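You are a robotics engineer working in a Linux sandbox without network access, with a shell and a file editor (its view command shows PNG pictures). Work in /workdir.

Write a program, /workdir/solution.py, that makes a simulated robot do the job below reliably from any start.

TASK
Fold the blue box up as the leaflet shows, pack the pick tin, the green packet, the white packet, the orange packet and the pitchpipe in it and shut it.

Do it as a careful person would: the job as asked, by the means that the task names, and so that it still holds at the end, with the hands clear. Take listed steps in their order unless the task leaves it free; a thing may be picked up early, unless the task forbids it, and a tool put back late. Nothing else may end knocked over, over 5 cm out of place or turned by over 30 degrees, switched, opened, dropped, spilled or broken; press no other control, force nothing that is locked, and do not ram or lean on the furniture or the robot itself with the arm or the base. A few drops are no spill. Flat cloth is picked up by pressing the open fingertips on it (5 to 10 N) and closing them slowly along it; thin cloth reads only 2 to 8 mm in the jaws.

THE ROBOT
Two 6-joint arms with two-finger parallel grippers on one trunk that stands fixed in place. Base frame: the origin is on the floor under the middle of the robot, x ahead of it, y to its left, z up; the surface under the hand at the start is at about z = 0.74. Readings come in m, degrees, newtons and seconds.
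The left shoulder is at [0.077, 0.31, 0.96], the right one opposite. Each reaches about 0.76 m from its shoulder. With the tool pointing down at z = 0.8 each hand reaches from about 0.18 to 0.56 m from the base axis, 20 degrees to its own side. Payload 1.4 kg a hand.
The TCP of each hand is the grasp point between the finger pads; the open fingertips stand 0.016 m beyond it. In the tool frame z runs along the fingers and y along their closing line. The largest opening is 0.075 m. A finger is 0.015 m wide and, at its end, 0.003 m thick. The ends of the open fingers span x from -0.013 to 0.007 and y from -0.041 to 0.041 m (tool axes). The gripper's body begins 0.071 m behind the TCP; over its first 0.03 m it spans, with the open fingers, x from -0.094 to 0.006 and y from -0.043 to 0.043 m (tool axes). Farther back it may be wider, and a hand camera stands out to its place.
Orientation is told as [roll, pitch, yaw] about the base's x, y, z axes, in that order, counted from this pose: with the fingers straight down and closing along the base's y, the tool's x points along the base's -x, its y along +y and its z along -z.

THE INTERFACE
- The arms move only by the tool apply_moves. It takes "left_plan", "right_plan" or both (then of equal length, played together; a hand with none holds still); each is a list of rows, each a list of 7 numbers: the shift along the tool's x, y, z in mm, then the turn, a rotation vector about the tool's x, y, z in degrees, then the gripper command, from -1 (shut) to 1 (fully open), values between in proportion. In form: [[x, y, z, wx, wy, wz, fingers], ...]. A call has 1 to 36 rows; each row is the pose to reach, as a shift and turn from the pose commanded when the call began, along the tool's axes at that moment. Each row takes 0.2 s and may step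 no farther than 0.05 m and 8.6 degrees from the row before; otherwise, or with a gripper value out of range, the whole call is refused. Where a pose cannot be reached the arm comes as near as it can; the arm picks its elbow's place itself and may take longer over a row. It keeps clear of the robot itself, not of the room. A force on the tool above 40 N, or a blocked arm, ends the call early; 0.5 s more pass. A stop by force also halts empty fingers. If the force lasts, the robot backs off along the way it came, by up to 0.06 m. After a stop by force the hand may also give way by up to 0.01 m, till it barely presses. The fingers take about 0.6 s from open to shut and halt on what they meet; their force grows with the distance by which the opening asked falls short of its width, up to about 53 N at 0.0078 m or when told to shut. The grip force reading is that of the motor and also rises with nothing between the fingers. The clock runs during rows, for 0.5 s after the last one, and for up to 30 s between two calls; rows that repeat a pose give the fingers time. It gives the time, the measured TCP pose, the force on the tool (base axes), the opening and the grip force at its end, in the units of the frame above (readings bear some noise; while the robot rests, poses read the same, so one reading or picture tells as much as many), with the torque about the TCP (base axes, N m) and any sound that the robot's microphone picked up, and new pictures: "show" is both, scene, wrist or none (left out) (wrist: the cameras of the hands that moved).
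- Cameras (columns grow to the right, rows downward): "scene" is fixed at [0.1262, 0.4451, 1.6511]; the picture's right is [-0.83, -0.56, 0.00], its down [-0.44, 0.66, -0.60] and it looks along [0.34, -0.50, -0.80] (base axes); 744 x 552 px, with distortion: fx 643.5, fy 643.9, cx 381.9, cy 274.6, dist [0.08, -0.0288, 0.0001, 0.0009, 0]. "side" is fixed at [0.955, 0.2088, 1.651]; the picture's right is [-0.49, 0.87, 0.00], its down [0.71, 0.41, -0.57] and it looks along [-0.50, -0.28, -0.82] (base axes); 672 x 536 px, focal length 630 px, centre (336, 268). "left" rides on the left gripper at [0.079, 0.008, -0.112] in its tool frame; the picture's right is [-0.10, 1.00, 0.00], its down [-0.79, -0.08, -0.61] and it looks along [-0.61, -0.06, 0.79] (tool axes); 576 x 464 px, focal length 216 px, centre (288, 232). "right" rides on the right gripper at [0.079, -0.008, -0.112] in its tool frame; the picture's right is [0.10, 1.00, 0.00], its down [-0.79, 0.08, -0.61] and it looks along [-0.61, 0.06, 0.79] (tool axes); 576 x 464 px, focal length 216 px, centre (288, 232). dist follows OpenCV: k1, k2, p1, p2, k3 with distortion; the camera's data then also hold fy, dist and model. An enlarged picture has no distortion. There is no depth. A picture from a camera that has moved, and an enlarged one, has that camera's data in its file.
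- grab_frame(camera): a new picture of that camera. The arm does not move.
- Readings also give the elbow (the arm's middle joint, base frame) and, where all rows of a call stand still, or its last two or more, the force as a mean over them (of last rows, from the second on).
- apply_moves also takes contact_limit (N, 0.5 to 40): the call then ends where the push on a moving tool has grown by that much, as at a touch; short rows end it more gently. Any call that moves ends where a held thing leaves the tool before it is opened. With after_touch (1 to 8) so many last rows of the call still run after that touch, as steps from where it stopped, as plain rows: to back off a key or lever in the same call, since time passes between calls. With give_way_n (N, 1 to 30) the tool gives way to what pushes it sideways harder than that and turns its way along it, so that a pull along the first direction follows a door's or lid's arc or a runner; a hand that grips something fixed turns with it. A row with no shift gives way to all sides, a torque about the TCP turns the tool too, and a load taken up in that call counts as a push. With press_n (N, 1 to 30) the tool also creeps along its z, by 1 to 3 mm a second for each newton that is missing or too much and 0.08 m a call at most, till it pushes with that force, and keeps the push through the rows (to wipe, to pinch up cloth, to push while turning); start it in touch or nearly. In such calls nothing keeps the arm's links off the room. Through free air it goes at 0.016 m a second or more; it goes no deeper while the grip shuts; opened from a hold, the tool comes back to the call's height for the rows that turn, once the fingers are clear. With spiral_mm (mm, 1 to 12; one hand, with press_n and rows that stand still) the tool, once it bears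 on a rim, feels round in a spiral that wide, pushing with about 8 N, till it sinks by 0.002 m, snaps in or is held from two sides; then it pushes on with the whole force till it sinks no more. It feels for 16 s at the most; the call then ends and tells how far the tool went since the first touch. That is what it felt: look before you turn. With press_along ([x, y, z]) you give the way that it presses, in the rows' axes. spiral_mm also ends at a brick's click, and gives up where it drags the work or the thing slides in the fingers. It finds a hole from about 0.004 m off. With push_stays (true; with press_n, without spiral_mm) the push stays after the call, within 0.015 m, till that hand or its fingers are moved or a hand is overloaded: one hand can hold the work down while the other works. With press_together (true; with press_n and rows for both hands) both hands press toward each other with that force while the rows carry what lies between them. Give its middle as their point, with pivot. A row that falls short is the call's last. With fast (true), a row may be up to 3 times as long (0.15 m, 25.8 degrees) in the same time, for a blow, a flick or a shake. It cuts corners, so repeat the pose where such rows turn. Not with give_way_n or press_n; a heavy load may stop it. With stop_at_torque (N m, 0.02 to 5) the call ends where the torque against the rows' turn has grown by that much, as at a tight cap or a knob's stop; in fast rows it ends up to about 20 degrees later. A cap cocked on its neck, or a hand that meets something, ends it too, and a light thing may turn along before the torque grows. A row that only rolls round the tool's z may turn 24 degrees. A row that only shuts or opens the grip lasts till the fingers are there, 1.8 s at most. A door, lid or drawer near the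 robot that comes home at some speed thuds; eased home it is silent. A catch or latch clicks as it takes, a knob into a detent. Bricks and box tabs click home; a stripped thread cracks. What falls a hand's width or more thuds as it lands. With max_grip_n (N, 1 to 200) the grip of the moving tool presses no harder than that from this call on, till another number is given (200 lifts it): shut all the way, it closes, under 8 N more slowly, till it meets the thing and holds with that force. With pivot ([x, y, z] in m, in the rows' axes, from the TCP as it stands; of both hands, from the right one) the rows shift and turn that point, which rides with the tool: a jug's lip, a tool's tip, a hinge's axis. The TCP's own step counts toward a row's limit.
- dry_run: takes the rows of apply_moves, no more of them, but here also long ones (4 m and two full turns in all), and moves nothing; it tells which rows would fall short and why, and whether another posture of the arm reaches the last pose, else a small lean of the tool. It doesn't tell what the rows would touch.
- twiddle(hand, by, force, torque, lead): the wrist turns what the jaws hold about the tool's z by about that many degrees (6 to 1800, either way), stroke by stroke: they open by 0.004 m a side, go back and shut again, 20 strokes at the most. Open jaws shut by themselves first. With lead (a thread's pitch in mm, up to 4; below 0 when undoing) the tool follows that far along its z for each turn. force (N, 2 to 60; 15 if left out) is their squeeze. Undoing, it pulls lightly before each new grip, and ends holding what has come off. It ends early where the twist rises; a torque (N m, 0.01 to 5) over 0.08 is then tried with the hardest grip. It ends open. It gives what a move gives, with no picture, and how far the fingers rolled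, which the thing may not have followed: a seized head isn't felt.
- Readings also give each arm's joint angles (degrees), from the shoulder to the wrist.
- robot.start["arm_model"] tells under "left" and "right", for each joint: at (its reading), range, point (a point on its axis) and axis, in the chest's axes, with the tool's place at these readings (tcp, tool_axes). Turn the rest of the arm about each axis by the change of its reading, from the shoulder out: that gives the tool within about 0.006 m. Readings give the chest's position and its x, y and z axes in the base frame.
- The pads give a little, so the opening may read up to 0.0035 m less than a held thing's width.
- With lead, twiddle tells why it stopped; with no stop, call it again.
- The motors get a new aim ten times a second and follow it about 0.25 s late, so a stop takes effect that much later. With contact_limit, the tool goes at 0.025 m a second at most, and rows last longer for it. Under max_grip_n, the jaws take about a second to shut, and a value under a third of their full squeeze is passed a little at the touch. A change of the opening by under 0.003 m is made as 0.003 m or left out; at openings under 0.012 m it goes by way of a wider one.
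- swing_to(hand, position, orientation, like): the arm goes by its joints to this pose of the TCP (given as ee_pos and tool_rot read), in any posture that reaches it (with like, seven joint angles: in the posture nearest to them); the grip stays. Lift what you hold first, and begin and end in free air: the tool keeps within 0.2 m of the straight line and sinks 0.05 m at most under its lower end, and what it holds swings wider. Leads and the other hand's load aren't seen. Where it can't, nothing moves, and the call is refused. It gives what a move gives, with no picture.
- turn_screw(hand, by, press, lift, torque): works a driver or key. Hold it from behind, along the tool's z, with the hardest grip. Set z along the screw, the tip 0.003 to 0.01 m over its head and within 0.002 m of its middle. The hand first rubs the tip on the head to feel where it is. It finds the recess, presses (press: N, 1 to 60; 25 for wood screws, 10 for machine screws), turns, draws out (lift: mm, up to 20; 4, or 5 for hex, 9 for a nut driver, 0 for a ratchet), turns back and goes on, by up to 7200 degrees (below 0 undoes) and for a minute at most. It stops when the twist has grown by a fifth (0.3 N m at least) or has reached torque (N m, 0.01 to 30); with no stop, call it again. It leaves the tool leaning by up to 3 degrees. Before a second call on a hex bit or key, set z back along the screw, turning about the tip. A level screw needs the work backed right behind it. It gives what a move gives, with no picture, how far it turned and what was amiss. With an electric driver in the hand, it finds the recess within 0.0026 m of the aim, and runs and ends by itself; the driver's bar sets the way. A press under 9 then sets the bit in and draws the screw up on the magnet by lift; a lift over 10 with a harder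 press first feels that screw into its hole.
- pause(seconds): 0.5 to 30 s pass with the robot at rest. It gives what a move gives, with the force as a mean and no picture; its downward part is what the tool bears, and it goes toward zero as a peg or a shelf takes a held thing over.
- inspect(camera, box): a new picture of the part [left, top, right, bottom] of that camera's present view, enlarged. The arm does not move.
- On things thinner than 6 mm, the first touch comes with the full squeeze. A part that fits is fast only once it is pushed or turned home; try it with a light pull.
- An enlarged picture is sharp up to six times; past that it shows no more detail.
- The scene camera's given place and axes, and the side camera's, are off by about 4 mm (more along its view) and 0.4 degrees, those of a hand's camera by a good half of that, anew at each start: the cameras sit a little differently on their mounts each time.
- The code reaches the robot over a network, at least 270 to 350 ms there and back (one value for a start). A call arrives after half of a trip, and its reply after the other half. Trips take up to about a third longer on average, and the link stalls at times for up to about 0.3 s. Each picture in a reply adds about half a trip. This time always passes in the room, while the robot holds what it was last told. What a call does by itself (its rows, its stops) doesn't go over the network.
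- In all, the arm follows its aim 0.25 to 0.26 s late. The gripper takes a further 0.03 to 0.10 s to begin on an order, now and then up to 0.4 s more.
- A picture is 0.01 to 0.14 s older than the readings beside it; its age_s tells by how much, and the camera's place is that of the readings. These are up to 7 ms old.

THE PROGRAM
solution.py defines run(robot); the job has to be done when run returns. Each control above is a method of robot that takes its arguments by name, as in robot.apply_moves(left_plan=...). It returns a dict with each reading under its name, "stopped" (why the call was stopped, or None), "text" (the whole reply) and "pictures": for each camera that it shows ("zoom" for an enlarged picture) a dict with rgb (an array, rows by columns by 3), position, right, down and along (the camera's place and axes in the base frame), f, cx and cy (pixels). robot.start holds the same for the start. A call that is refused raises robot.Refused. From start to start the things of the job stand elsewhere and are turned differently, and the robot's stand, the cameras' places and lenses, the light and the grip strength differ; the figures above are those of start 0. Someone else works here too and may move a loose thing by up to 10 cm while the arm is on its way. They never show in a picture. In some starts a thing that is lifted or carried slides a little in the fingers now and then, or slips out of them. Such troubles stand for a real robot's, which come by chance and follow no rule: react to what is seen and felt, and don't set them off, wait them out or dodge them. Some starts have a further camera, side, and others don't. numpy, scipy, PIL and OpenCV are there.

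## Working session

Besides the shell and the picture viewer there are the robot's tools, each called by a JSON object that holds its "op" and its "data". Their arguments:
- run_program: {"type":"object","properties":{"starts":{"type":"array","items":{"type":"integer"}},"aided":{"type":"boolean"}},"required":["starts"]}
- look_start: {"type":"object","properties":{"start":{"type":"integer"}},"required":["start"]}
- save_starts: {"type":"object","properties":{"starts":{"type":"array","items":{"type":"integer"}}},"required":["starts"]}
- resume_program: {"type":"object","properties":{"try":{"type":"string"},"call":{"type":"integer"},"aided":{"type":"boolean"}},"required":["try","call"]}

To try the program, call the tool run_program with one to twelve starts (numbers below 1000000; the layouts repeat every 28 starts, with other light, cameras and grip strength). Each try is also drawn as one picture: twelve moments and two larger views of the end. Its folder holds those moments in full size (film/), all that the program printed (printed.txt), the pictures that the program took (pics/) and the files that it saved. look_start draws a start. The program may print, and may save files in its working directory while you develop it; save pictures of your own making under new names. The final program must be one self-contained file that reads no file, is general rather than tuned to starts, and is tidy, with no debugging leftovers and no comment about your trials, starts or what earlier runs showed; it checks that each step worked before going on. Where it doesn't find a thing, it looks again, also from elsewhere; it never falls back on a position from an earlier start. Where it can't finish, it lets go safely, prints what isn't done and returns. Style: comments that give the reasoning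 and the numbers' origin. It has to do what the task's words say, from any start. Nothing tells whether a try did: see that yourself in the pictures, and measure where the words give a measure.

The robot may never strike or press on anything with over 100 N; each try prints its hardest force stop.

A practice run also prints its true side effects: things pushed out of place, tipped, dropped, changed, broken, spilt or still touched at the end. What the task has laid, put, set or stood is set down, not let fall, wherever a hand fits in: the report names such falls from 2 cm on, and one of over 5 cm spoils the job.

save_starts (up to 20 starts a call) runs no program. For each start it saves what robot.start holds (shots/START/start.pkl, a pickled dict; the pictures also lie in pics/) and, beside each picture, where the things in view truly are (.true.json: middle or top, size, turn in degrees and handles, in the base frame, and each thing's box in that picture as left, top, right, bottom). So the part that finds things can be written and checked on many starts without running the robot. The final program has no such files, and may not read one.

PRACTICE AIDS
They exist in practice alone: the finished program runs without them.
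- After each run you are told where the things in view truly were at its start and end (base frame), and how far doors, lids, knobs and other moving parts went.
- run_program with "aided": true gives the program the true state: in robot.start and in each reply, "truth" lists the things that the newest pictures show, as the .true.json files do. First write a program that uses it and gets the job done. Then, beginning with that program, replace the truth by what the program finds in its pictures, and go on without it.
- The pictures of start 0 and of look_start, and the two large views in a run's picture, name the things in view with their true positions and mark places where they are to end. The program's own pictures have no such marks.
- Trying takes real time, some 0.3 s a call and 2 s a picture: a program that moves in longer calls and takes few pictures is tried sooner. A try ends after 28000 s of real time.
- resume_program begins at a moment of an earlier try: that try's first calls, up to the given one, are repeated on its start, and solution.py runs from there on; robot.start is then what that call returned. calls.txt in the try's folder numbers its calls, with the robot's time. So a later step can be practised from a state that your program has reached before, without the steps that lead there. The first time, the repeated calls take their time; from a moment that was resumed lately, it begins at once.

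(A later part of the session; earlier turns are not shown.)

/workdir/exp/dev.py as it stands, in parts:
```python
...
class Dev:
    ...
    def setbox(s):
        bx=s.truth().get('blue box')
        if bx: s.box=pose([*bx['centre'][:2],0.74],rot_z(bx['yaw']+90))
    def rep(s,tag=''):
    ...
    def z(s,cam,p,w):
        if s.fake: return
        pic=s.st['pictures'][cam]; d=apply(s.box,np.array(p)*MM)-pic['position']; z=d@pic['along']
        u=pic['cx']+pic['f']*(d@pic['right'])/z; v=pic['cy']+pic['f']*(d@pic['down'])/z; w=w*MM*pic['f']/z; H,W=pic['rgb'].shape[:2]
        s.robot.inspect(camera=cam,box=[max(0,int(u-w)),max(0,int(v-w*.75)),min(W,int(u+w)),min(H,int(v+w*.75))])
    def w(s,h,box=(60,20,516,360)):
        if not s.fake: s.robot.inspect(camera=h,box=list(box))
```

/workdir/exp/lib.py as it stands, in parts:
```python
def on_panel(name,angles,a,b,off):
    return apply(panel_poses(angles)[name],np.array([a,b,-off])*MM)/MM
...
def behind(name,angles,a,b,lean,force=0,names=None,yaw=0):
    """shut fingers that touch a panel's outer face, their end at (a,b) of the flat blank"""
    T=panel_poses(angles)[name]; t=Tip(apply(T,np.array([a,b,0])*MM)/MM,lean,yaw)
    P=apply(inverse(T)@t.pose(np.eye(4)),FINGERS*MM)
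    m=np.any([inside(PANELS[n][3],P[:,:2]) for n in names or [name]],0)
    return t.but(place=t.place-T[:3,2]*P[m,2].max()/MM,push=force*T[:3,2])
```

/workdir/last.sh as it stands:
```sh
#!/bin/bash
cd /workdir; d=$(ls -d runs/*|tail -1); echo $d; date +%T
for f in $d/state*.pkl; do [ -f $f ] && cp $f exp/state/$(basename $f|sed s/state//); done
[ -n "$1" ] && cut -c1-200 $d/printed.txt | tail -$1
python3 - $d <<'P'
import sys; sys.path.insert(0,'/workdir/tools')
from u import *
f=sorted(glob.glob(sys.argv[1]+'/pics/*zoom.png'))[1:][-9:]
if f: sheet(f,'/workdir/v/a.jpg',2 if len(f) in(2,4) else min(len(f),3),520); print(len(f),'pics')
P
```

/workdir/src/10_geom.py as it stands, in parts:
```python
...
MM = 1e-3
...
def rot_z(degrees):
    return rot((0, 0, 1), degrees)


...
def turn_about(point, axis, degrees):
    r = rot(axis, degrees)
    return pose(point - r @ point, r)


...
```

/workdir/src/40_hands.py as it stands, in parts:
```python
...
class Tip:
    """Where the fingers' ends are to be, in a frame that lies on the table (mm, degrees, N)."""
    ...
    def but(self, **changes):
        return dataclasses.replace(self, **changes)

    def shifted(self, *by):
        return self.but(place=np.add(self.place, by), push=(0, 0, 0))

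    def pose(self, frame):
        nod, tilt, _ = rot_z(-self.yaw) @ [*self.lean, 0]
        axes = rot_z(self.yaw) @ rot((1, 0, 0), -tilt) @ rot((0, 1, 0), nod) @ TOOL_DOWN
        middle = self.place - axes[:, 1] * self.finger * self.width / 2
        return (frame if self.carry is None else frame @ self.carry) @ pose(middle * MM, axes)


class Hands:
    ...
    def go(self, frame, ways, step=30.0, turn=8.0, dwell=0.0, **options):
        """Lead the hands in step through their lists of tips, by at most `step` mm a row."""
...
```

```bash
cd /workdir && cat exp/s3.py exp/s4.py exp/s6.py exp/s7.py tools/fake.py tools/u.py exp/t_cal3.py
```

```text
def run(robot):
    d=Dev(robot,102); H=d.hands; d.rep('start')
    H.grip('right',0,200)
    d.setbox()
    t=hold(d,"left",(15,35),yaw=35)
    def F(front,curl,lean=-20,w=0,f=0,r=33,off=3):
        p=on_panel('inner',{'front':front,'top':curl/2,'inner':curl/2},-125.3-r,-45,off); a=math.radians(front+curl)
        return Tip(p,(lean,0),90,w,-1,(f*math.sin(a),0,min(0,f*math.cos(a))))
    def E(ang,r,lean=-14,over=7):
        a=math.radians(ang); return Tip((-125.3-r*math.cos(a)-2.5,-45,max(2.5,1.5+48.4*math.sin(a)-over)),(lean,0),90,0,-1)
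    d.go('entry',right=[E(10,58).shifted(0,0,50),E(10,58)])
    d.go('a0',step=6,right=[E(10,41)])
    d.go('a1',step=6,right=[E(20,41),E(35,41,-18)])
    d.go('a2',step=8,right=[E(50,41,-20,9),E(65,41,-20,11)])
    d.go('b',step=10,right=[F(15,55,f=2),F(35,55,f=2),F(50,55,f=2)]); d.z('side',(-100,0,20),170)
    d.go('c',step=10,right=[F(70,58,f=3),F(88,65,-15,20,f=3)]); d.z('side',(-100,0,20),170)
    d.go(left=[t.shifted(0,0,15),t.shifted(10,25,60),t.shifted(20,70,90)])
    d.go('d',step=10,right=[F(92,90,-5,55,f=4)]); d.z('side',(-100,0,20),170)
    d.go('e',step=10,right=[F(92,120,0,52,f=5,off=2)]); d.z('side',(-100,0,20),170)
    d.go('f',step=10,right=[F(92,150,0,32,f=3,off=1)]); d.z('side',(-100,0,20),170)
    d.go('g',step=10,dwell=1,right=[Tip((-68,-45,14),(0,0),90,0)]); d.z('side',(-100,0,20),170)
    d.go('off',right=[Tip((-68,-45,14),(0,0),90,40),Tip((-68,-45,90),(0,0),90,40)]); d.z('side',(-100,0,20),170)
def pinch_side(d,h,a=5):
    s=SIGN[h]; H=d.hands
    t=Tip((a,s*87.5,3),(-8,s*14),0,34)
    d.go(**{h:[t.shifted(0,s*15,65),t.shifted(0,s*2,10)]})
    t=t.but(place=(a,s*86.5,3),lean=(-8,0),width=0)
    d.go('pinch',step=8,**{h:[t.but(width=16),t.but(width=10,push=(0,0,-14)),t.but(push=(0,0,-14))]},dwell=0.4)
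    return t
def run(robot):
    d=Dev(robot,102); H=d.hands; d.rep('start'); H.grip('right',0,200); d.setbox()
    d.go(left=Tip((15,100,85),(-8,14),0,30))
    t=pinch_side(d,'left')
    def E(ang,r,lean=-14,over=7):
        a=math.radians(ang); return Tip((-125.3-r*math.cos(a)-2.5,-45,max(2.5,1.5+48.4*math.sin(a)-over)),(lean,0),90,0,-1)
    def F(front,curl,lean=-20,w=0,f=0,r=35,off=3,pull=0):
        top=max(curl*.25,curl-90)
        p=on_panel('inner',{'front':front,'top':top,'inner':curl-top},-125.3-r,-45,off); a=math.radians(front+curl)
        return Tip(p,(lean,-8),90,w,-1,(f*math.sin(a)-pull,0,min(0,f*math.cos(a))))
    d.go('entry',right=[E(10,58).shifted(0,0,50),E(10,58)])
    d.go('a',step=7,right=[E(10,41),E(20,41),E(35,41,-18),E(50,41,-20,9),E(65,41,-20,11)])
    d.go('b',step=10,right=[F(15,55,f=2),F(35,55,f=2),F(50,55,f=2)])
    d.go('c',step=10,right=[F(65,65,-18,f=3),F(74,80,-12,20,f=4)])
    for k,a in enumerate(((78,95,-8,45,6,35,2,3),(80,105,-5,55,8,35,2,4),(82,118,-5,55,8,35,2,4),(84,135,-3,50,7,35,2,2))):
        d.go(a,step=8,right=F(*a)); 
        if k>1: d.z('side',(-70,-20,20),130)
        if H.reply['right_ft_force'][2]>22: return
    d.go('f',step=10,right=[F(88,155,0,30,f=3,off=1)]); d.z('side',(-70,-20,20),130)
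    d.go('g',step=10,dwell=1,right=[Tip((-68,-45,14),(0,-8),90,0)]); d.z('side',(-70,-20,20),130)
    d.go('off',right=[Tip((-68,-45,14),(0,-8),90,40),Tip((-68,-55,90),(0,-8),90,40)]); d.z('side',(-70,-20,20),130)
def run(robot):
    d=Dev(robot,137); H=d.hands; d.rep('start'); d.setbox()
    t=Tip((-12,86.5,6),(-24,0),0,30)
    d.go(left=[t,t.shifted(0,0,70),Tip((20,110,100),(-15,15))])
    t=Tip((22,-86.5,13),(-50,0),0,30)
    d.go(right=[t.shifted(0,0,65),t.shifted(0,0,4)])
    t=t.but(width=0)
    d.go('pinch',step=8,dwell=.4,right=[t.but(width=16),t.but(width=8),t])
    def R(tau,dx=0,h=1): return t.but(carry=pose((dx*MM,0,h*MM))@turn_about(np.array([.0715,0,.0015]),(0,1,0),tau))
    d.box=pose((0.345,-0.10,0.74),rot_z(-8))
    d.go('carry',step=20,right=R(8,0,3))
    d.go('30',step=15,turn=6,right=[R(20,-20),R(30,-35)])
    d.go('60',step=15,turn=6,right=[R(45,-55),R(60,-75)]); d.z('side',(60,0,40),220)
    d.go('90',step=15,turn=6,dwell=1,right=[R(75,-92),R(90,-108)]); d.z('side',(0,0,40),220)
    d.go('50',step=15,turn=6,right=[R(75,-92),R(60,-60),R(48,-20,0)]); d.z('side',(60,0,40),220)
    h=Tip((135,45,3),(-12,28),-25)
    d.go(left=[h.shifted(0,40,130),h.shifted(0,0,20)])
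    d.go('hold',step=8,left=[h,h.but(push=(0,0,-12))]); d.z('side',(60,0,40),220)
    d.go('flat',step=15,turn=6,dwell=1,right=[R(30,-20,0),R(15,-20,0),R(0,-20,-1)])
    d.go('off',step=15,left=[h.shifted(0,0,40),h.shifted(0,70,110)]); d.z('side',(60,0,40),220)
    r=R(0,-20,0).but(width=30)
    d.go('free',right=[r,r.shifted(0,0,80)]); robot.pause(seconds=5); d.z('side',(60,0,40),220)
def flap_way():
    return [behind('flap',{'flap':th},251.5+r,b,(nod,-L),f) for th,r,b,nod,L,f in ((45,22,-58,-20,45,2),(60,24,-55,-18,45,3),(80,26,-52,-15,42,5),(100,28,-50,-15,35,7),(114,28,-48,-15,30,8))]
def wing_way(h):
    s=SIGN[h]; n=h+' wing'
    return [behind(n,{n:th},192,s*(81.8+r),(-24,s*L),f) for th,r,L,f in ((40,25,30,2),(60,27,27,3),(85,28,24,5),(110,29,18,6),(135,30,12,8),(150,30,10,9),(160,30,10,10))]
def press_lid(d,h,p):
    s=SIGN[h]; t=Tip((p[0],s*p[1],3),(-28,s*27))
    return [t.shifted(0,0,65)],[t.shifted(0,0,10),t,t.but(push=(0,0,-22))]
def run(robot):
    d=Dev(robot,149); H=d.hands; d.box=pose((0.345,-0.10,0.74),rot_z(-8)); d.rep('start')
    t=Tip((22,-86.5,13),(-50,0),0,0); h=Tip((135,45,3),(-12,28),-25)
    def R(tau,dx=0,h=1): return t.but(carry=pose((dx*MM,0,h*MM))@turn_about(np.array([.0715,0,.0015]),(0,1,0),tau))
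    d.go('hold',step=8,left=[h,h.but(push=(0,0,-12))])
    d.go('flat',step=15,turn=6,dwell=1,right=[R(30,-20,0),R(18,-20,0),R(11,-20,0)])
    d.go('off',step=15,left=[h.shifted(0,0,30),h.shifted(0,40,90)],right=[R(11,-10,2)]); d.box=pose((0.35,-0.075,0.74),rot_z(0)); d.go(right=[R(3,0,2),R(0,0,0)])
    r=R(0,0,0).but(width=24)
    d.go('free',right=[r,r.but(lean=(-35,0)).shifted(0,0,20),r.but(lean=(-20,0)).shifted(0,0,70),Tip((120,-130,100),(-20,-30))]); d.setbox(); d.z('side',(100,0,40),220)
    # flap
    W=flap_way(); print([w.place.round() for w in W]); over,down=press_lid(d,'left',(205,15))
    u=Tip((275,-58,4),(-20,-45))
    d.go(left=over,right=[u.shifted(0,-50,70)])
    d.go('under',step=20,right=[u.shifted(0,-40,3),u])
    d.go('held',step=10,left=down); d.z('side',(220,0,20),150)
    d.go('80',step=8,right=W[:3]); d.go('114',step=8,dwell=2,right=W[3:]); d.z('side',(220,0,20),150)
    d.go('off',step=15,right=[W[2].shifted(0,0,0),W[1].shifted(0,0,6),W[1].shifted(-5,-50,50)])
    for w in ('right','left'):
        s=SIGN[w]; W=wing_way(w); print([k.place.round() for k in W]); over,down=press_lid(d,OTHER[w],(192,25))
        u=Tip((192,s*111,4),(-24,s*32))
        d.go('up',**{OTHER[w]:over,w:[u.shifted(0,s*20,85)]}); d.setbox()
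        d.go('under',step=20,**{w:[u.shifted(0,s*22,25),u.shifted(0,s*20,2),u]})
        d.go('held',step=10,**{OTHER[w]:down})
        d.go('85',step=8,**{w:W[:3]}); d.go('135',step=8,**{w:W[3:5]}); d.go('160',step=8,dwell=3,**{w:W[5:]}); d.z('side',(190,0,20),150)
        d.go('off',step=15,**{w:[W[4].shifted(0,0,3),W[3].shifted(0,0,8),W[2].shifted(0,s*8,20),W[2].shifted(0,s*8,50)]})
    d.go('end',right=[over[0],Tip((100,-180,130),(-15,-15))],left=Tip((100,150,150),(-15,10))); d.z('side',(100,0,20),220)
"""kinematic stand-in for the robot: reach and clearance of the planned moves"""
import sys,pickle,numpy as np
sys.path.insert(0,'/workdir')
from scipy.spatial import cKDTree
import solution as S
from solution import *
def hand_points(w):
    P=[]
    for d,t in ((0,2.5),(8,3.7),(15,4.7),(22,6),(30,7),(40,11),(50,15),(60,20),(70,24),(85,24)):
        for x in np.linspace(max(-95,-6-.93*d),6,2+int(d/10)):
            for s in(1,-1):
                for y in(w/2,w/2+t): P.append((x,s*y,-d))
    for d in(85,100,115):
        for x in np.linspace(-95,6,7):
            for y in np.linspace(-45,45,7): P.append((x,y,-d))
    for d in range(115,200,15):
        for a in np.arange(0,6.28,.52): P.append((-45+30*np.cos(a),30*np.sin(a),-d))
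    for x in range(-10,80,15):
        for y in(-10,10): P.append((x,y,-145))
    for x in(62,82,102):
        for y in(-24,0,24):
            for d in(118,140,160): P.append((x,y,-d))
    return np.array(P)*MM
_n=len(hand_points(0)); NP=[_n-39-78-147,_n-39-78,_n-39,_n]
SPH=unit(np.array([(x,y,z) for x in(-1,0,1) for y in(-1,0,1) for z in(-1,0,1) if (x,y,z)!=(0,0,0)],float))
def body(ch,q,w):
    T,p,ax=ch.forward(q); P=[apply(T@TIP,hand_points(w))]
    for c in [p[4],p[3]]+[p[3]+(p[2]-p[3])*k for k in(.2,.4,.6,.8,1)]: P.append(c+SPH*0.036)
    return np.vstack(P)
def boxdist(P,lo,hi):
    return np.linalg.norm(np.maximum(np.maximum(np.array(lo)-P,P-np.array(hi)),0),axis=1).min()*1000
class Fake:
    fake=1
    class Refused(Exception): pass
    def __init__(s,start=0,box=None,off=(0,0)):
        s.st=pickle.load(open(f'/workdir/shots/{start}/start.pkl','rb')); s.ch={h:Chain(s.st,h) for h in HANDS}
        s.T={h:read_pose(s.st,h) for h in HANDS}; s.q={h:np.array(s.st[h+'_joint angles'])[Chain.USED] for h in HANDS}; s.w={h:75 for h in HANDS}
        s.box=box or (0.43,-0.06,5); s.off=off; s.t=0; s.reset(); s.start=s.reply(); s.verbose=True; s.log=[]
    def reset(s): s.m={k:999 for k in('hands','beam','brush','wall','joint','low')}
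    def reply(s):
        r=dict(s.st); r.update(stopped=None,text='',clock=s.t,truth=[{'name':'blue box','centre':[*s.box[:2],0.741],'yaw':s.box[2]-90}])
        for h in HANDS:
            r[h+'_ee_pos']=s.T[h][:3,3]; r[h+'_tool_rot']=Rotation.from_matrix(s.T[h][:3,:3]@TOOL_DOWN).as_euler('xyz',degrees=True)
            q=np.zeros(7); q[Chain.USED]=s.q[h]; r[h+'_joint angles']=q; r[h+'_grip_width']=max(s.w[h],0)*MM
        return r
    def check(s):
        B={h:body(s.ch[h],s.q[h]+OFF0[h],s.w[h]) for h in HANDS}; A=np.vstack(list(B.values())); ox,oy=s.off
        new=dict(hands=cKDTree(B['left']).query(B['right'])[0].min()*1000,
          beam=min(min(boxdist(B[h][:NP[1]],(-.1,-.5,0),(.158,.5,.85)),boxdist(apply(s.T[h],[[.079,0,-.112]]),(-.1,-.5,0),(.155,.5,.85))-31) for h in HANDS),
          brush=min(boxdist(A,(.385+ox,.243+oy,.85),(.425+ox,.53+oy,.93)),boxdist(A,(.3+ox,.29+oy,0),(1,1,.85))),
          wall=(A[:,1].min()+.45-oy)*1000, low=(min(b[NP[0]:,2].min() for b in B.values())-.74)*1000,
          joint=min(min((s.q[h]-s.ch[h].low).min(),(s.ch[h].high-s.q[h]).min()) for h in HANDS))
        if new['hands']<s.m['hands']:
            dd,ii=cKDTree(B['left']).query(B['right']); j=dd.argmin(); part=lambda i:'finger' if i<NP[0] else 'body' if i<NP[1] else 'neck' if i<NP[2] else 'cam' if i<NP[3] else 'J5' if i<NP[3]+26 else 'arm'
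            s.where=f"[l {part(ii[j])} r {part(j)} at {(apply(inverse(pose([*s.box[:2],.74],rot_z(s.box[2]))),B['right'][j])*1000).round().astype(int)}]"
        for k,v in new.items(): s.m[k]=min(s.m[k],v)
    def apply_moves(s,**kw):
        T0=dict(s.T); n=len(kw.get('left_plan') or kw['right_plan'])
        for k in range(n):
            ch=False
            for h in HANDS:
                if h+'_plan' in kw:
                    r=kw[h+'_plan'][k]; T=T0[h]@pose(np.array(r[:3])*MM,rot_vec(r[3:6])); g=gap(T,s.T[h])
                    assert g[0]<0.05 and g[1]<8.6,g
                    s.T[h]=T; s.w[h]=(r[6]+1)*37.5; s.q[h],ok=s.ch[h].solve(T,s.q[h],0)
                    if not ok: s.m['joint']=-1
                    ch|=g[0]>1e-5 or g[1]>1e-3
            if ch: s.check()
        s.t+=n*.2+.9
        return s.reply()
    def pause(s,seconds): s.t+=seconds; return s.reply()
    def report(s,tag):
        lim=dict(hands=35,beam=10,brush=25,wall=25,joint=5,low=12)
        bad=' '.join(f'{k}:{v:.0f}' for k,v in s.m.items() if v<lim[k])
        if s.verbose and bad: print(f'  {s.t:.0f}s',tag,bad,s.where if 'hands' in bad else '')
        s.log.append((tag,dict(s.m))); s.reset()
if __name__=='__main__':
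    import os; os.chdir('/tmp')
    for box,off in eval(sys.argv[1]):
        print(box,off); f=Fake(0,box,off); S.run(f); print('  time',round(f.t))
import json,glob,pickle,numpy as np,cv2
def loadpic(png):
    p=json.load(open(png[:-4]+'.json'))
    for k in('position','right','down','along'): p[k]=np.array(p[k])
    p['rgb']=cv2.imread(png)[:,:,::-1].copy()
    return p
def proj(p,X):
    d=np.asarray(X,float)-p['position']
    z=d@p['along']; x=d@p['right']/z; y=d@p['down']/z
    if p.get('dist') is not None:
        k1,k2,p1,p2,k3=p['dist']; r=x*x+y*y; s=1+r*(k1+r*(k2+r*k3))
        x,y=x*s+2*p1*x*y+p2*(r+2*x*x), y*s+p1*(r+2*y*y)+2*p2*x*y
    return np.stack([p['f']*x+p['cx'],p.get('fy',p['f'])*y+p['cy']],-1)
def mosaic(pics,X):
    out=np.zeros(X.shape[:2]+(3,),np.uint8)
    for p in pics:
        uv=proj(p,X).astype(np.float32)-0.5
        h,w=p['rgb'].shape[:2]
        m=(uv[...,0]>1)&(uv[...,0]<w-2)&(uv[...,1]>1)&(uv[...,1]<h-2)
        im=cv2.remap(p['rgb'],uv[...,0],uv[...,1],cv2.INTER_CUBIC)
        out[m]=im[m]
    return out
def truth(i):
    th={}
    for f in glob.glob(f'/workdir/shots/{i}/pics/*.true.json'):
        for t in json.load(open(f))['things']: th[t['name']]=t
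    return th
def sheet(files,out,cols=2,w=None):
    ims=[cv2.imread(f) if isinstance(f,str) else f for f in files]
    w=w or max(i.shape[1] for i in ims)
    ims=[cv2.resize(i,(w,int(i.shape[0]*w/i.shape[1])),interpolation=cv2.INTER_AREA) for i in ims]
    h=max(i.shape[0] for i in ims)
    ims=[np.pad(i,((0,h-i.shape[0]),(0,0),(0,0))) for i in ims]
    while len(ims)%cols: ims.append(ims[0]*0)
    cv2.imwrite(out,np.vstack([np.hstack(ims[k:k+cols]) for k in range(0,len(ims),cols)]))
import sys,pickle
exec(''.join(open(f'/workdir/src/{f}.py').read() for f in('10_geom','20_box','30_vision')))
np.set_printoptions(precision=3,suppress=True,linewidth=200)
def levers(ch,q):
    t,p,a=ch.forward(q)
    coms=[(p[1]+p[2])/2,(p[2]+p[3])/2,(p[3]+p[4])/2,p[5],apply(t,[-.044,0,-.11])]; m=[1.5,1.0,.45,.35,.7]
    tau=np.zeros(6)
    for j in range(1,6):
        for k in range(j-1,5): tau[j]+=np.cross(coms[k]-p[j],[0,0,-9.8*m[k]])@a[j]
    return tau
sets=[]
for d in sys.argv[1:]:
    _,start,out=pickle.load(open(d+'/fit.pkl','rb'))
    for hand in HANDS:
        ch=Chain(start,hand); o=[x for x in out if x[0]==hand]
        Q=np.array([ch.solve(x[2],x[1],0)[0] for x in o])
        G=np.array([levers(ch,q) for q in Q]); D=np.sign(np.diff(Q,axis=0,prepend=Q[:1]))
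        sets.append((ch,Q,G,D,o))
print(sets[0][2][:5])
for mode in ('none','k','k+dir','k+dir+sg','k+dir+sg+gain'):
    def f(X,raw=False):
        r=[];pri=[]; sh=X[-24:]
        for i,(ch,Q,G,D,o) in enumerate(sets):
            x=X[i*15:i*15+15]
            for q,g,dd,z in list(zip(Q,G,D,o))[1:]:
                dq=x[:6].copy()
                if 'k' in mode: dq+=sh[:6]*g
                if 'dir' in mode: dq+=sh[6:12]*dd
                if 'sg' in mode: dq+=sh[12:18]*np.tanh(g/.1)
                if 'gain' in mode: dq+=sh[18:24]*(q-[20,40,90,40,90,0])/100
                T=ch.forward(q+dq)[0]@pose(x[6:9]*MM,rot_vec(x[9:12]))
                T=pose([x[12]*MM,x[13]*MM,0])@turn_about(np.array([.43,-.05,0]),(0,0,1),x[14])@T
                r.append(np.r_[(apply(z[3],[0,0,.016])-apply(T,[0,0,.016]))*1000,3*vec_rot(z[3][:3,:3]@T[:3,:3].T)])
            pri+=[x[:6]*.1,x[6:9]*.2,x[9:12]*2,x[12:]*2]
        if raw: return np.array(r)
        return np.r_[np.ravel(r),np.concatenate(pri),sh*.5]
    s=least_squares(f,np.zeros(15*len(sets)+24),max_nfev=6); r=f(s.x,True)
    print(mode,r.std(0)*[1,1,1,1/3,1/3,1/3],'\n',s.x[-24:].reshape(4,6)); print(s.x[:-24].reshape(-1,15)[:,:12].round(2))
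```

View /workdir/start0/pics/000_scene.png

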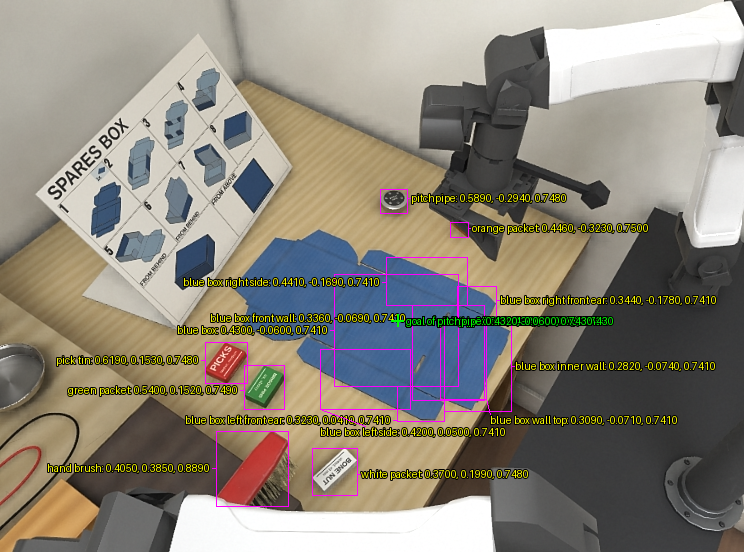

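View /workdir/start0/pics/000_side.png

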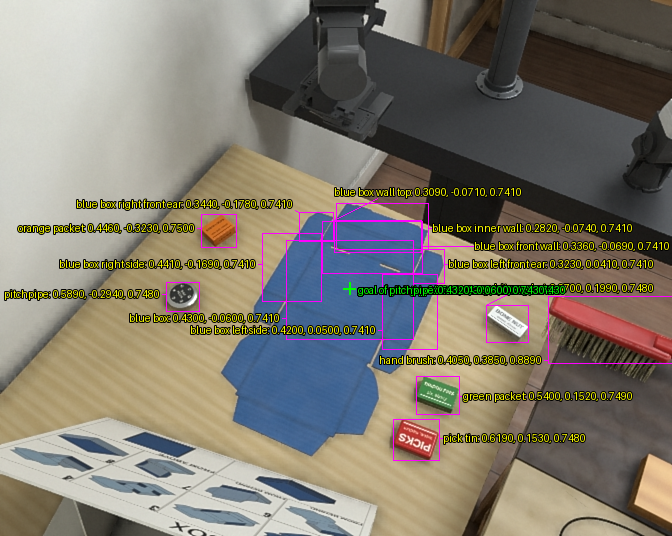

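View /workdir/v/a.jpg

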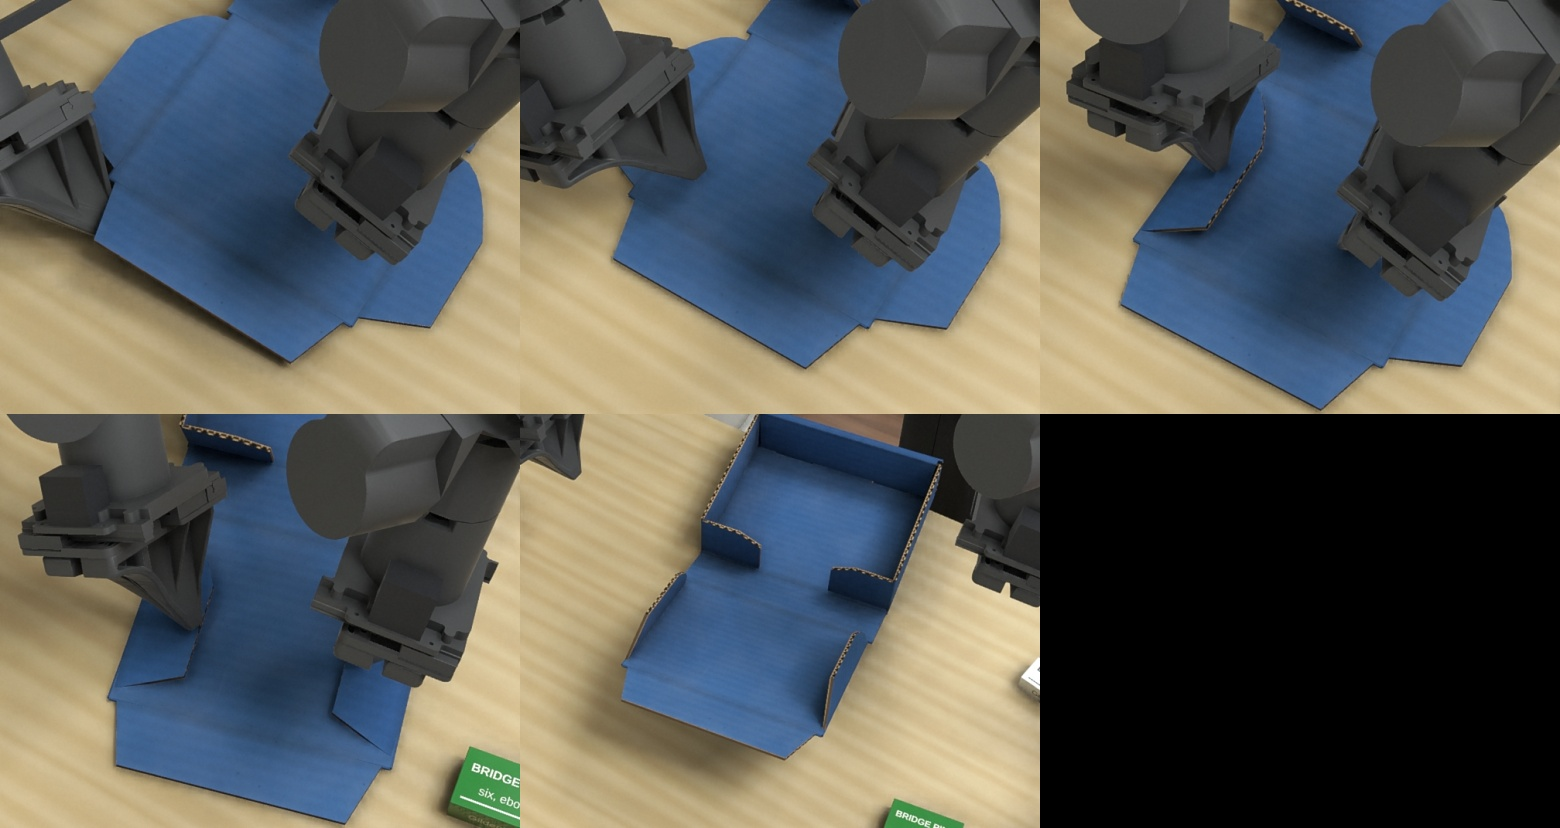

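```bash
cd /workdir
cat > exp/s9.py <<'E'
def raise_way(rows):
    return [behind('lid',{'back':bk,'lid':ld},a,b,(nod,-L),f,names=['back','lid']) for bk,ld,a,b,nod,L,f in rows]
def valley(back,lid,nod,w,b=-20,e=4,f=0):
    p=on_panel('lid',{'back':back,'lid':lid},251.5-e,b,-3.5); a=math.radians(back+lid)
    return Tip(p,(nod,-10),90,w,1,(f*math.sin(a),0,-f*math.cos(a)))
def run(robot):
    d=Dev(robot,132); H=d.hands; d.rep('start'); d.setbox()
    t=Tip((22,-86.5,18),(-32,0),0,30)
    d.go(right=[t.shifted(0,0,70),t.shifted(0,0,4)],left=Tip((-20,150,130),(-10,10)))
    t=t.but(width=0)
    d.go('pinch',step=8,dwell=.4,right=[t.but(width=16),t.but(width=8),t])
    def R(tau,h=0): return t.but(carry=pose((0,0,h*MM))@turn_about(np.array([.0715,0,.0015]),(0,1,0),tau))
    d.box=pose((0.36,-0.075,0.74),rot_z(0))
    d.go('carry',step=15,right=R(3,2))
    d.go('42',step=15,turn=6,dwell=2,right=[R(20),R(42)])
    d.go('0',step=15,turn=6,right=[R(20,1),R(0,1),R(0,0)])
    r=t.but(width=24)
    d.go('free',right=[r,r.shifted(0,0,70),Tip((120,-140,90),(0,-35))]); d.setbox()
    h=Tip((-15,-15,3),(-12,15),-50)
    d.go(left=[h.shifted(0,0,90),h.shifted(0,0,20)])
    d.go('hold',step=8,left=[h,h.but(push=(0,0,-20))]); d.setbox()
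    W=raise_way([(22,2,155,-72,0,45,1),(35,6,148,-68,0,45,2),(50,6,135,-64,0,45,3),(65,3,122,-60,0,42,4),(80,0,114,-58,5,38,5),(92,0,112,-56,10,35,7)])
    print([w.place.round() for w in W])
    u=W[0].but(place=(W[0].place[0],W[0].place[1],4),push=(0,0,0))
    d.go('under',step=15,right=[u.shifted(0,-40,40),u.shifted(0,-35,2),u]); d.z('side',(90,0,40),220)
    d.go('50',step=10,right=W[:3]); d.go('90',step=10,dwell=1,right=W[3:]); d.z('side',(60,0,60),220)
    d.go('back',step=15,right=[W[4],W[3],W[2],W[2].shifted(5,-45,0),W[2].shifted(0,-90,90)])
    bk,ld=d.seen.get('back',50),d.seen.get('lid',0)
    v=valley(bk,ld,-12,50)
    d.go('fork',right=[v.shifted(-10,-90,70),v.shifted(-10,0,60),v.shifted(-2,0,10)]); d.z('side',(150,0,100),220)
    d.go('a',step=10,right=[v,valley(bk-8,ld,-12,30,f=1),valley(35,2,-14,16,f=2)])
    d.go('b',step=10,dwell=2,right=[valley(22,2,-18,10,f=2),valley(10,2,-25,6,f=3)]); d.z('side',(150,0,40),220)
    d.go('off',step=15,right=[valley(11,2,-22,40),valley(22,2,-18,50),valley(22,2,-18,50).shifted(0,0,50),Tip((150,-130,130),(-15,-15),30)])
    d.go('end',left=[h.shifted(0,0,20),h.shifted(0,0,90),Tip((0,140,140),(-10,10))]); d.z('side',(100,0,40),220)
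E
./b.sh src/10_geom.py src/20_box.py src/40_hands.py exp/dev.py exp/lib.py exp/s9.py && python3 tools/fake.py "[((.43,-.08,0),(0,0))]"; ls exp/state | tr '\n' ' '
```

```text
(0.43, -0.08, 0) (0, 0)
[array([156., -72.,  17.]), array([147., -68.,  31.]), array([129., -64.,  39.]), array([115., -60.,  38.]), array([ 91., -58.,  41.]), array([ 78., -56.,  42.])]
TROUBLE under the right hand does not reach [ 0.586 -0.192  0.784]
TROUBLE 50 the right hand does not reach [ 0.586 -0.152  0.757]
TROUBLE 90 the right hand does not reach [ 0.508 -0.136  0.782]
TROUBLE back the right hand does not reach [ 0.559 -0.144  0.779]
TROUBLE fork the right hand does not reach [ 0.628 -0.19   0.953]
TROUBLE a the right hand does not reach [ 0.638 -0.1    0.883]
TROUBLE b the right hand does not reach [ 0.667 -0.1    0.815]
TROUBLE off the right hand does not reach [ 0.691 -0.1    0.789]
  time 25
101.pkl 102.pkl 104.pkl 105.pkl 106.pkl 107.pkl 108.pkl 109.pkl 110.pkl 111.pkl 112.pkl 113.pkl 115.pkl 117.pkl 118.pkl 119.pkl 120.pkl 121.pkl 122.pkl 123.pkl 124.pkl 126.pkl 128.pkl 130.pkl 132.pkl 133.pkl 134.pkl 135.pkl 136.pkl 137.pkl 138.pkl 139.pkl 140.pkl 141.pkl 142.pkl 143.pkl 144.pkl 145.pkl 146.pkl 147.pkl 148.pkl 149.pkl 150.pkl 151.pkl 152.pkl 153.pkl 154.pkl 155.pkl 156.pkl 157.pkl 158.pkl 159.pkl 160.pkl 161.pkl 163.pkl 164.pkl 165.pkl 166.pkl 167.pkl 168.pkl 169.pkl 170.pkl 171.pkl 172.pkl 173.pkl 174.pkl 175.pkl 176.pkl 177.pkl 178.pkl 179.pkl 180.pkl 182.pkl 183.pkl 40.pkl 41.pkl 42.pkl 43.pkl 44.pkl 46.pkl 47.pkl 49.pkl 50.pkl 51.pkl 52.pkl 53.pkl 54.pkl 55.pkl 56.pkl 57.pkl 58.pkl 59.pkl 60.pkl 61.pkl 62.pkl 63.pkl 64.pkl 65.pkl 66.pkl 67.pkl 68.pkl 69.pkl 71.pkl 72.pkl 73.pkl 74.pkl 75.pkl 76.pkl 77.pkl 78.pkl 79.pkl 80.pkl 81.pkl 82.pkl 83.pkl 84.pkl 85.pkl 86.pkl 87.pkl 88.pkl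 89.pkl 90.pkl 93.pkl 96.pkl 97.pkl 98.pkl 99.pkl 
```

```bash
cd /workdir && python3 tools/fake.py "[((.36,-.075,0),(0,0))]"; cp runs/041_start0/state132.pkl exp/state/132.pkl; tail -3 runs/041_start0/printed.txt | cut -c1-200
```

```text
(0.36, -0.075, 0) (0, 0)
[array([156., -72.,  17.]), array([147., -68.,  31.]), array([129., -64.,  39.]), array([115., -60.,  38.]), array([ 91., -58.,  41.]), array([ 78., -56.,  42.])]
TROUBLE fork the right hand does not reach [ 0.558 -0.095  0.943]
  39s a hands:4 joint:-1 low:-152 [l body r arm at [ 18 -52  95]]
  44s b hands:4 joint:-1 low:-154 [l body r arm at [ 18 -52  95]]
TROUBLE off the right hand does not reach [ 0.616 -0.095  0.871]
  47s end hands:3 joint:0 low:-154 [l body r arm at [-25 -72 109]]
  time 47
126 off  l(3,84,4)w2F(1,0,2) r(-69,-56,90)w40F(-1,-1,-1)   top:74 inner:104
128 offl  l(6,153,108)w30F(5,-4,0) r(-69,-55,90)w40F(0,0,-1) box(1,-7,1)2/0 
130 offr  l(6,153,107)w30F(3,-2,0) box(1,-7,1)2/0 cp: cannot stat 'runs/041_start0/state132.pkl': No such file or directory
```

```bash
cd /workdir && sed -i 's/pose((0.36,-0.075,0.74)/pose((0.35,-0.075,0.74)/; s/v=valley(bk,ld,-12,50)/v=valley(bk,ld,-20,50)/; s/valley(bk-8,ld,-12,30,f=1),valley(35,2,-14,16,f=2)/valley(bk-8,ld,-20,30,f=1),valley(35,2,-20,16,f=2)/; s/valley(22,2,-18,10,f=2),valley(10,2,-25,6,f=3)/valley(22,2,-22,10,f=2),valley(10,2,-25,6,f=3)/; s/valley(11,2,-22,40),valley(22,2,-18,50),valley(22,2,-18,50).shifted(0,0,50)/valley(11,2,-25,40),valley(22,2,-25,50),valley(22,2,-25,50).shifted(-15,0,50)/; s/v.shifted(-10,-90,70),v.shifted(-10,0,60)/v.shifted(-20,-90,55),v.shifted(-15,0,50)/' exp/s9.py && ./b.sh src/10_geom.py src/20_box.py src/40_hands.py exp/dev.py exp/lib.py exp/s9.py && python3 tools/fake.py "[((.35,-.075,0),(0,0))]"
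python3 - <<'E'
import pickle,numpy as np
np.set_printoptions(suppress=True,precision=3)
st=pickle.load(open('/workdir/shots/0/start.pkl','rb'))
print(st['arm_model']['right']); print(st.keys())
E
```

```text
(0.35, -0.075, 0) (0, 0)
[array([156., -72.,  17.]), array([147., -68.,  31.]), array([129., -64.,  39.]), array([115., -60.,  38.]), array([ 91., -58.,  41.]), array([ 78., -56.,  42.])]
  time 54
{'at': [29.71, 13.39, 0.0, 87.34, 79.12, 90.28, 29.43], 'range': [[-148.0, 173.0], [-88.0, 118.0], [0.0, 0.0], [2.0, 175.0], [-88.0, 88.0], [2.0, 178.0], [-118.0, 118.0]], 'point': [[0.06, -0.3, -0.0409], [0.0774, -0.2901, 0.0], [0.0774, -0.2901, 0.0], [0.1305, -0.2598, 0.2568], [0.3493, -0.1349, 0.2701], [0.3837, -0.1153, 0.1962], [0.3496, -0.135, 0.1608]], 'axis': [[0.0, 0.0, 1.0], [-0.4956, 0.8686, 0.0], [0.0, 0.0, 0.0], [-0.4956, 0.8686, 0.0], [-0.4956, 0.8686, 0.0], [-0.8686, -0.4956, -0.0025], [0.0046, -0.003, -1.0]], 'slides': [False, False, False, False, False, False, False], 'tcp': [0.3062, -0.1356, 0.0296], 'tool_axes': [[-1.0, -0.0048, -0.0046], [-0.0048, 1.0, -0.003], [0.0046, -0.003, -1.0]]}
dict_keys(['stopped', 'text', 'clock', 'left_ee_pos', 'left_tool_rot', 'left_ft_force', 'left_torque', 'left_grip_width', 'left_gripper_force', 'left_joint angles', 'left_elbow', 'right_ee_pos', 'right_tool_rot', 'right_ft_force', 'right_torque', 'right_grip_width', 'right_gripper_force', 'right_joint angles', 'right_elbow', 'chest position', 'chest axes', 'pictures', 'arm_model'])
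```

{"op": "resume_program", "data": {"try": "runs/041_start0", "call": 132, "aided": true}}

```text
start 0: the program ran to its end; ended at 337 s after 22 calls; force stops 0; side effects: none; picture: runs/049_start0/film.png
truly, at the start (base frame, m): blue box middle [0.43, -0.06, 0.741], turned -85.0 degrees; pick tin middle [0.619, 0.153, 0.748], turned -83.0 degrees; blue box inside top [0.432, -0.06, 0.743], turned -85.0 degrees; green packet middle [0.54, 0.152, 0.749], turned 97.0 degrees; white packet middle [0.37, 0.199, 0.748], turned 78.0 degrees; orange packet middle [0.446, -0.323, 0.75], turned 163.0 degrees; pitchpipe middle [0.589, -0.294, 0.748], turned -115.0 degrees; hand brush middle [0.405, 0.385, 0.889], turned -88.0 degrees; blue box right front ear middle [0.344, -0.178, 0.741], turned to -0.0 degrees (shut 90.0, open 0.0); blue box wall top middle [0.309, -0.071, 0.741], turned to -0.0 degrees (shut 90.0, open 0.0); blue box inner wall middle [0.282, -0.074, 0.741], turned to 0.0 degrees (shut 90.0, open 0.0); blue box front wall middle [0.336, -0.069, 0.741], turned to -0.0 degrees (shut 90.0, open 0.0); blue box right side middle [0.441, -0.169, 0.741], turned to 0.0 degrees (shut 90.0, open 0.0); sponge middle [0.402, 0.675, 0.866]; blue box left front ear middle [0.323, 0.041, 0.741], turned to -0.0 degrees (shut 90.0, open 0.0); blue box left side middle [0.42, 0.05, 0.741], turned to 0.0 degrees (shut 90.0, open 0.0)
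truly, at the end (base frame, m): blue box middle [0.353, -0.073, 0.741], turned -90.0 degrees; pick tin middle [0.619, 0.153, 0.748], turned -83.0 degrees; blue box inside top [0.355, -0.073, 0.743], turned -90.0 degrees; green packet middle [0.54, 0.152, 0.749], turned 97.0 degrees; white packet middle [0.37, 0.199, 0.748], turned 78.0 degrees; orange packet middle [0.446, -0.323, 0.75], turned 163.0 degrees; pitchpipe middle [0.589, -0.294, 0.748], turned -115.0 degrees; blue box left side middle [0.353, 0.014, 0.765], turned to 88.5 degrees (shut 90.0, open 0.0); blue box right lid wing middle [0.541, -0.172, 0.748], turned to 0.1 degrees (shut 90.0, open 0.0); blue box right back ear middle [0.421, -0.134, 0.766], turned to 90.8 degrees (shut 90.0, open 0.0); blue box left front ear middle [0.284, -0.016, 0.766], turned to 89.9 degrees (shut 90.0, open 0.0); blue box left back ear middle [0.424, -0.012, 0.766], turned to 84.2 degrees (shut 90.0, open 0.0); blue box wall top middle [0.284, -0.073, 0.789], turned to 76.4 degrees (shut 90.0, open 0.0); blue box right side middle [0.353, -0.16, 0.765], turned to 88.6 degrees (shut 90.0, open 0.0); blue box lid middle [0.538, -0.073, 0.747], turned to -2.7 degrees (shut 90.0, open 0.0); blue box back wall middle [0.448, -0.073, 0.743], turned to 4.6 degrees (shut 90.0, open 0.0)
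truly, parts that move: blue box right front ear turns from 90 (shut) to 0 (open) degrees: -0 at the start, -0 to -0 on the way, -0 at the end; blue box wall top turns from 90 (shut) to 0 (open) degrees: -0 at the start, -0 to 76.4 on the way, 76.4 at the end; blue box inner wall turns from 90 (shut) to 0 (open) degrees: 0 at the start, 0 to 104 on the way, 102.5 at the end; blue box front wall turns from 90 (shut) to 0 (open) degrees: -0 at the start, -0 to 89.6 on the way, 89.6 at the end; blue box right side turns from 90 (shut) to 0 (open) degrees: 0 at the start, 0 to 89.7 on the way, 88.6 at the end; blue box left front ear turns from 90 (shut) to 0 (open) degrees: -0 at the start, -0 to 89.9 on the way, 89.9 at the end; blue box left side turns from 90 (shut) to 0 (open) degrees: 0 at the start, 0 to 88.9 on the way, 88.5 at the end; blue box left back ear turns from 90 (shut) to 0 (open) degrees: 80.2 at the start, 80.2 to 84.2 on the way, 84.2 at the end
132 start  l(6,153,107)w30F(3,-2,0) box(1,-7,1)2/0 
134 pinch  r(21,-87,19)w2F(2,0,4)  
135 carry  r(25,-85,22)w2F(4,1,-2) box(4,2,5)0/2  inner:103 top:76 back:2
136 42  r(48,-85,49)w2F(-3,0,5) box(21,3,48)0/40  back:40 lbe:84
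137 0  r(23,-84,19)w2F(0,0,4) box(3,2,2)0/0  back:15
138 free  r(118,-140,90)w0F(-5,0,0) box(3,2,1)0/0 
140 hold  l(-19,-11,1)w0F(-2,2,27) r(116,-142,90)w0F(-2,0,1)  
[array([156., -72.,  17.]), array([147., -68.,  31.]), array([129., -64.,  39.]), array([115., -60.,  38.]), array([ 91., -58.,  41.]), array([ 78., -56.,  42.])]
141 under  l(-19,-11,1)w0F(-3,2,27) r(157,-76,4)w0F(7,-5,0)  
143 50  l(-19,-11,1)w0F(-3,3,27) r(126,-63,40)w0F(6,-1,-1)   back:5
144 90  l(-19,-11,1)w0F(-2,3,27) r(68,-54,43)w0F(0,0,0)   rbe:108
146 back  l(-19,-11,1)w0F(-2,2,28)   rbe:91
147 fork  l(-19,-11,1)w0F(-2,2,27) r(266,-21,39)w50F(-9,-4,1)  
149 a  l(-18,-11,1)w0F(-2,2,28) r(221,-20,107)w16F(0,0,0)  
150 b  l(-18,-11,1)w0F(-2,3,29) r(242,-20,36)w6F(-4,-2,1)   lid:-3
152 off  l(-18,-11,1)w0F(-2,2,28)  
153 end
```

```bash
cd /workdir && ./last.sh
```

```text
runs/049_start0
14:59:11
5 pics
```

View /workdir/v/a.jpg

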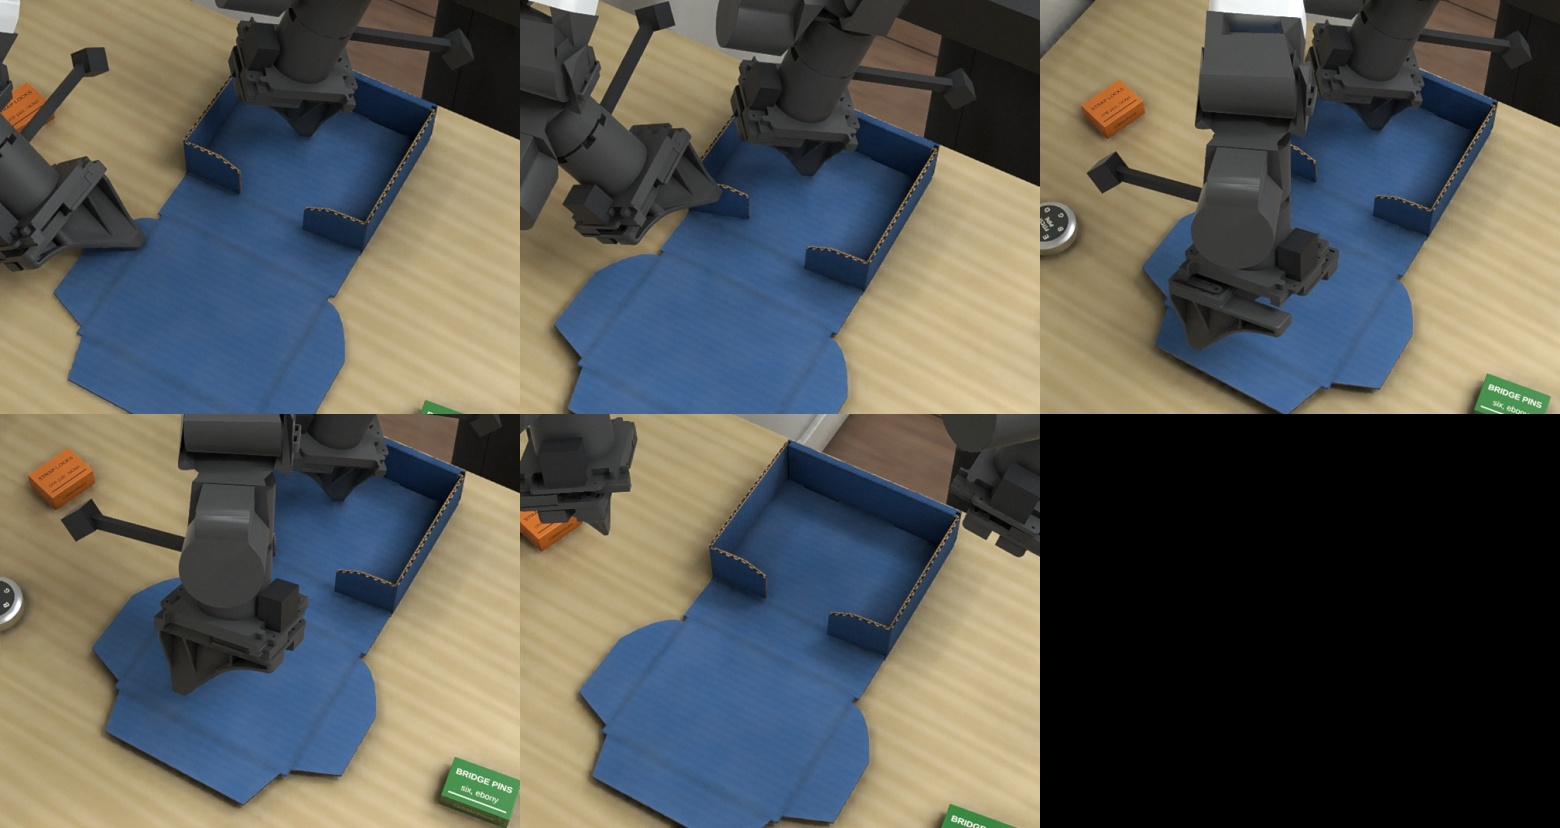

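```bash
cd /workdir && python3 - <<'E'
s=open('exp/s9.py').read()
s=s.replace("names=['back','lid'])","names=['back','lid','right wing'])")
s=s.replace("t=Tip((22,-86.5,18),(-32,0),0,30)","t=Tip((22,-86.5,18),(-38,0),0,30)").replace("right=[R(20),R(42)]","right=[R(20),R(38),R(54)]").replace("right=[R(20,1),R(0,1),R(0,0)]","right=[R(38,1),R(20,1),R(0,1),R(0,0)]")
s=s.replace("[(22,2,155,-72,0,45,1),(35,6,148,-68,0,45,2),(50,6,135,-64,0,45,3),(65,3,122,-60,0,42,4),","[(26,0,150,-88,0,45,0),(38,4,145,-76,0,45,2),(52,4,135,-66,0,45,3),(66,3,122,-60,0,42,4),")
s=s.replace("u.shifted(0,-40,40),u.shifted(0,-35,2),u]","u.shifted(0,-55,40),u.shifted(0,-50,2),u]").replace("Tip((120,-140,90),(0,-35))","Tip((120,-150,90),(0,-35))").replace("W[2].shifted(5,-45,0),W[2].shifted(0,-90,90)","W[2].shifted(5,-70,-10),W[2].shifted(0,-100,90)")
open('exp/s9.py','w').write(s)
E
./b.sh src/10_geom.py src/20_box.py src/40_hands.py exp/dev.py exp/lib.py exp/s9.py && python3 tools/fake.py "[((.35,-.075,0),(0,0))]"
```

```text
(0.35, -0.075, 0) (0, 0)
[array([166., -88., -13.]), array([160., -76.,  13.]), array([141., -66.,  31.]), array([118., -60.,  38.]), array([ 91., -58.,  41.]), array([ 78., -56.,  42.])]
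  time 56
```

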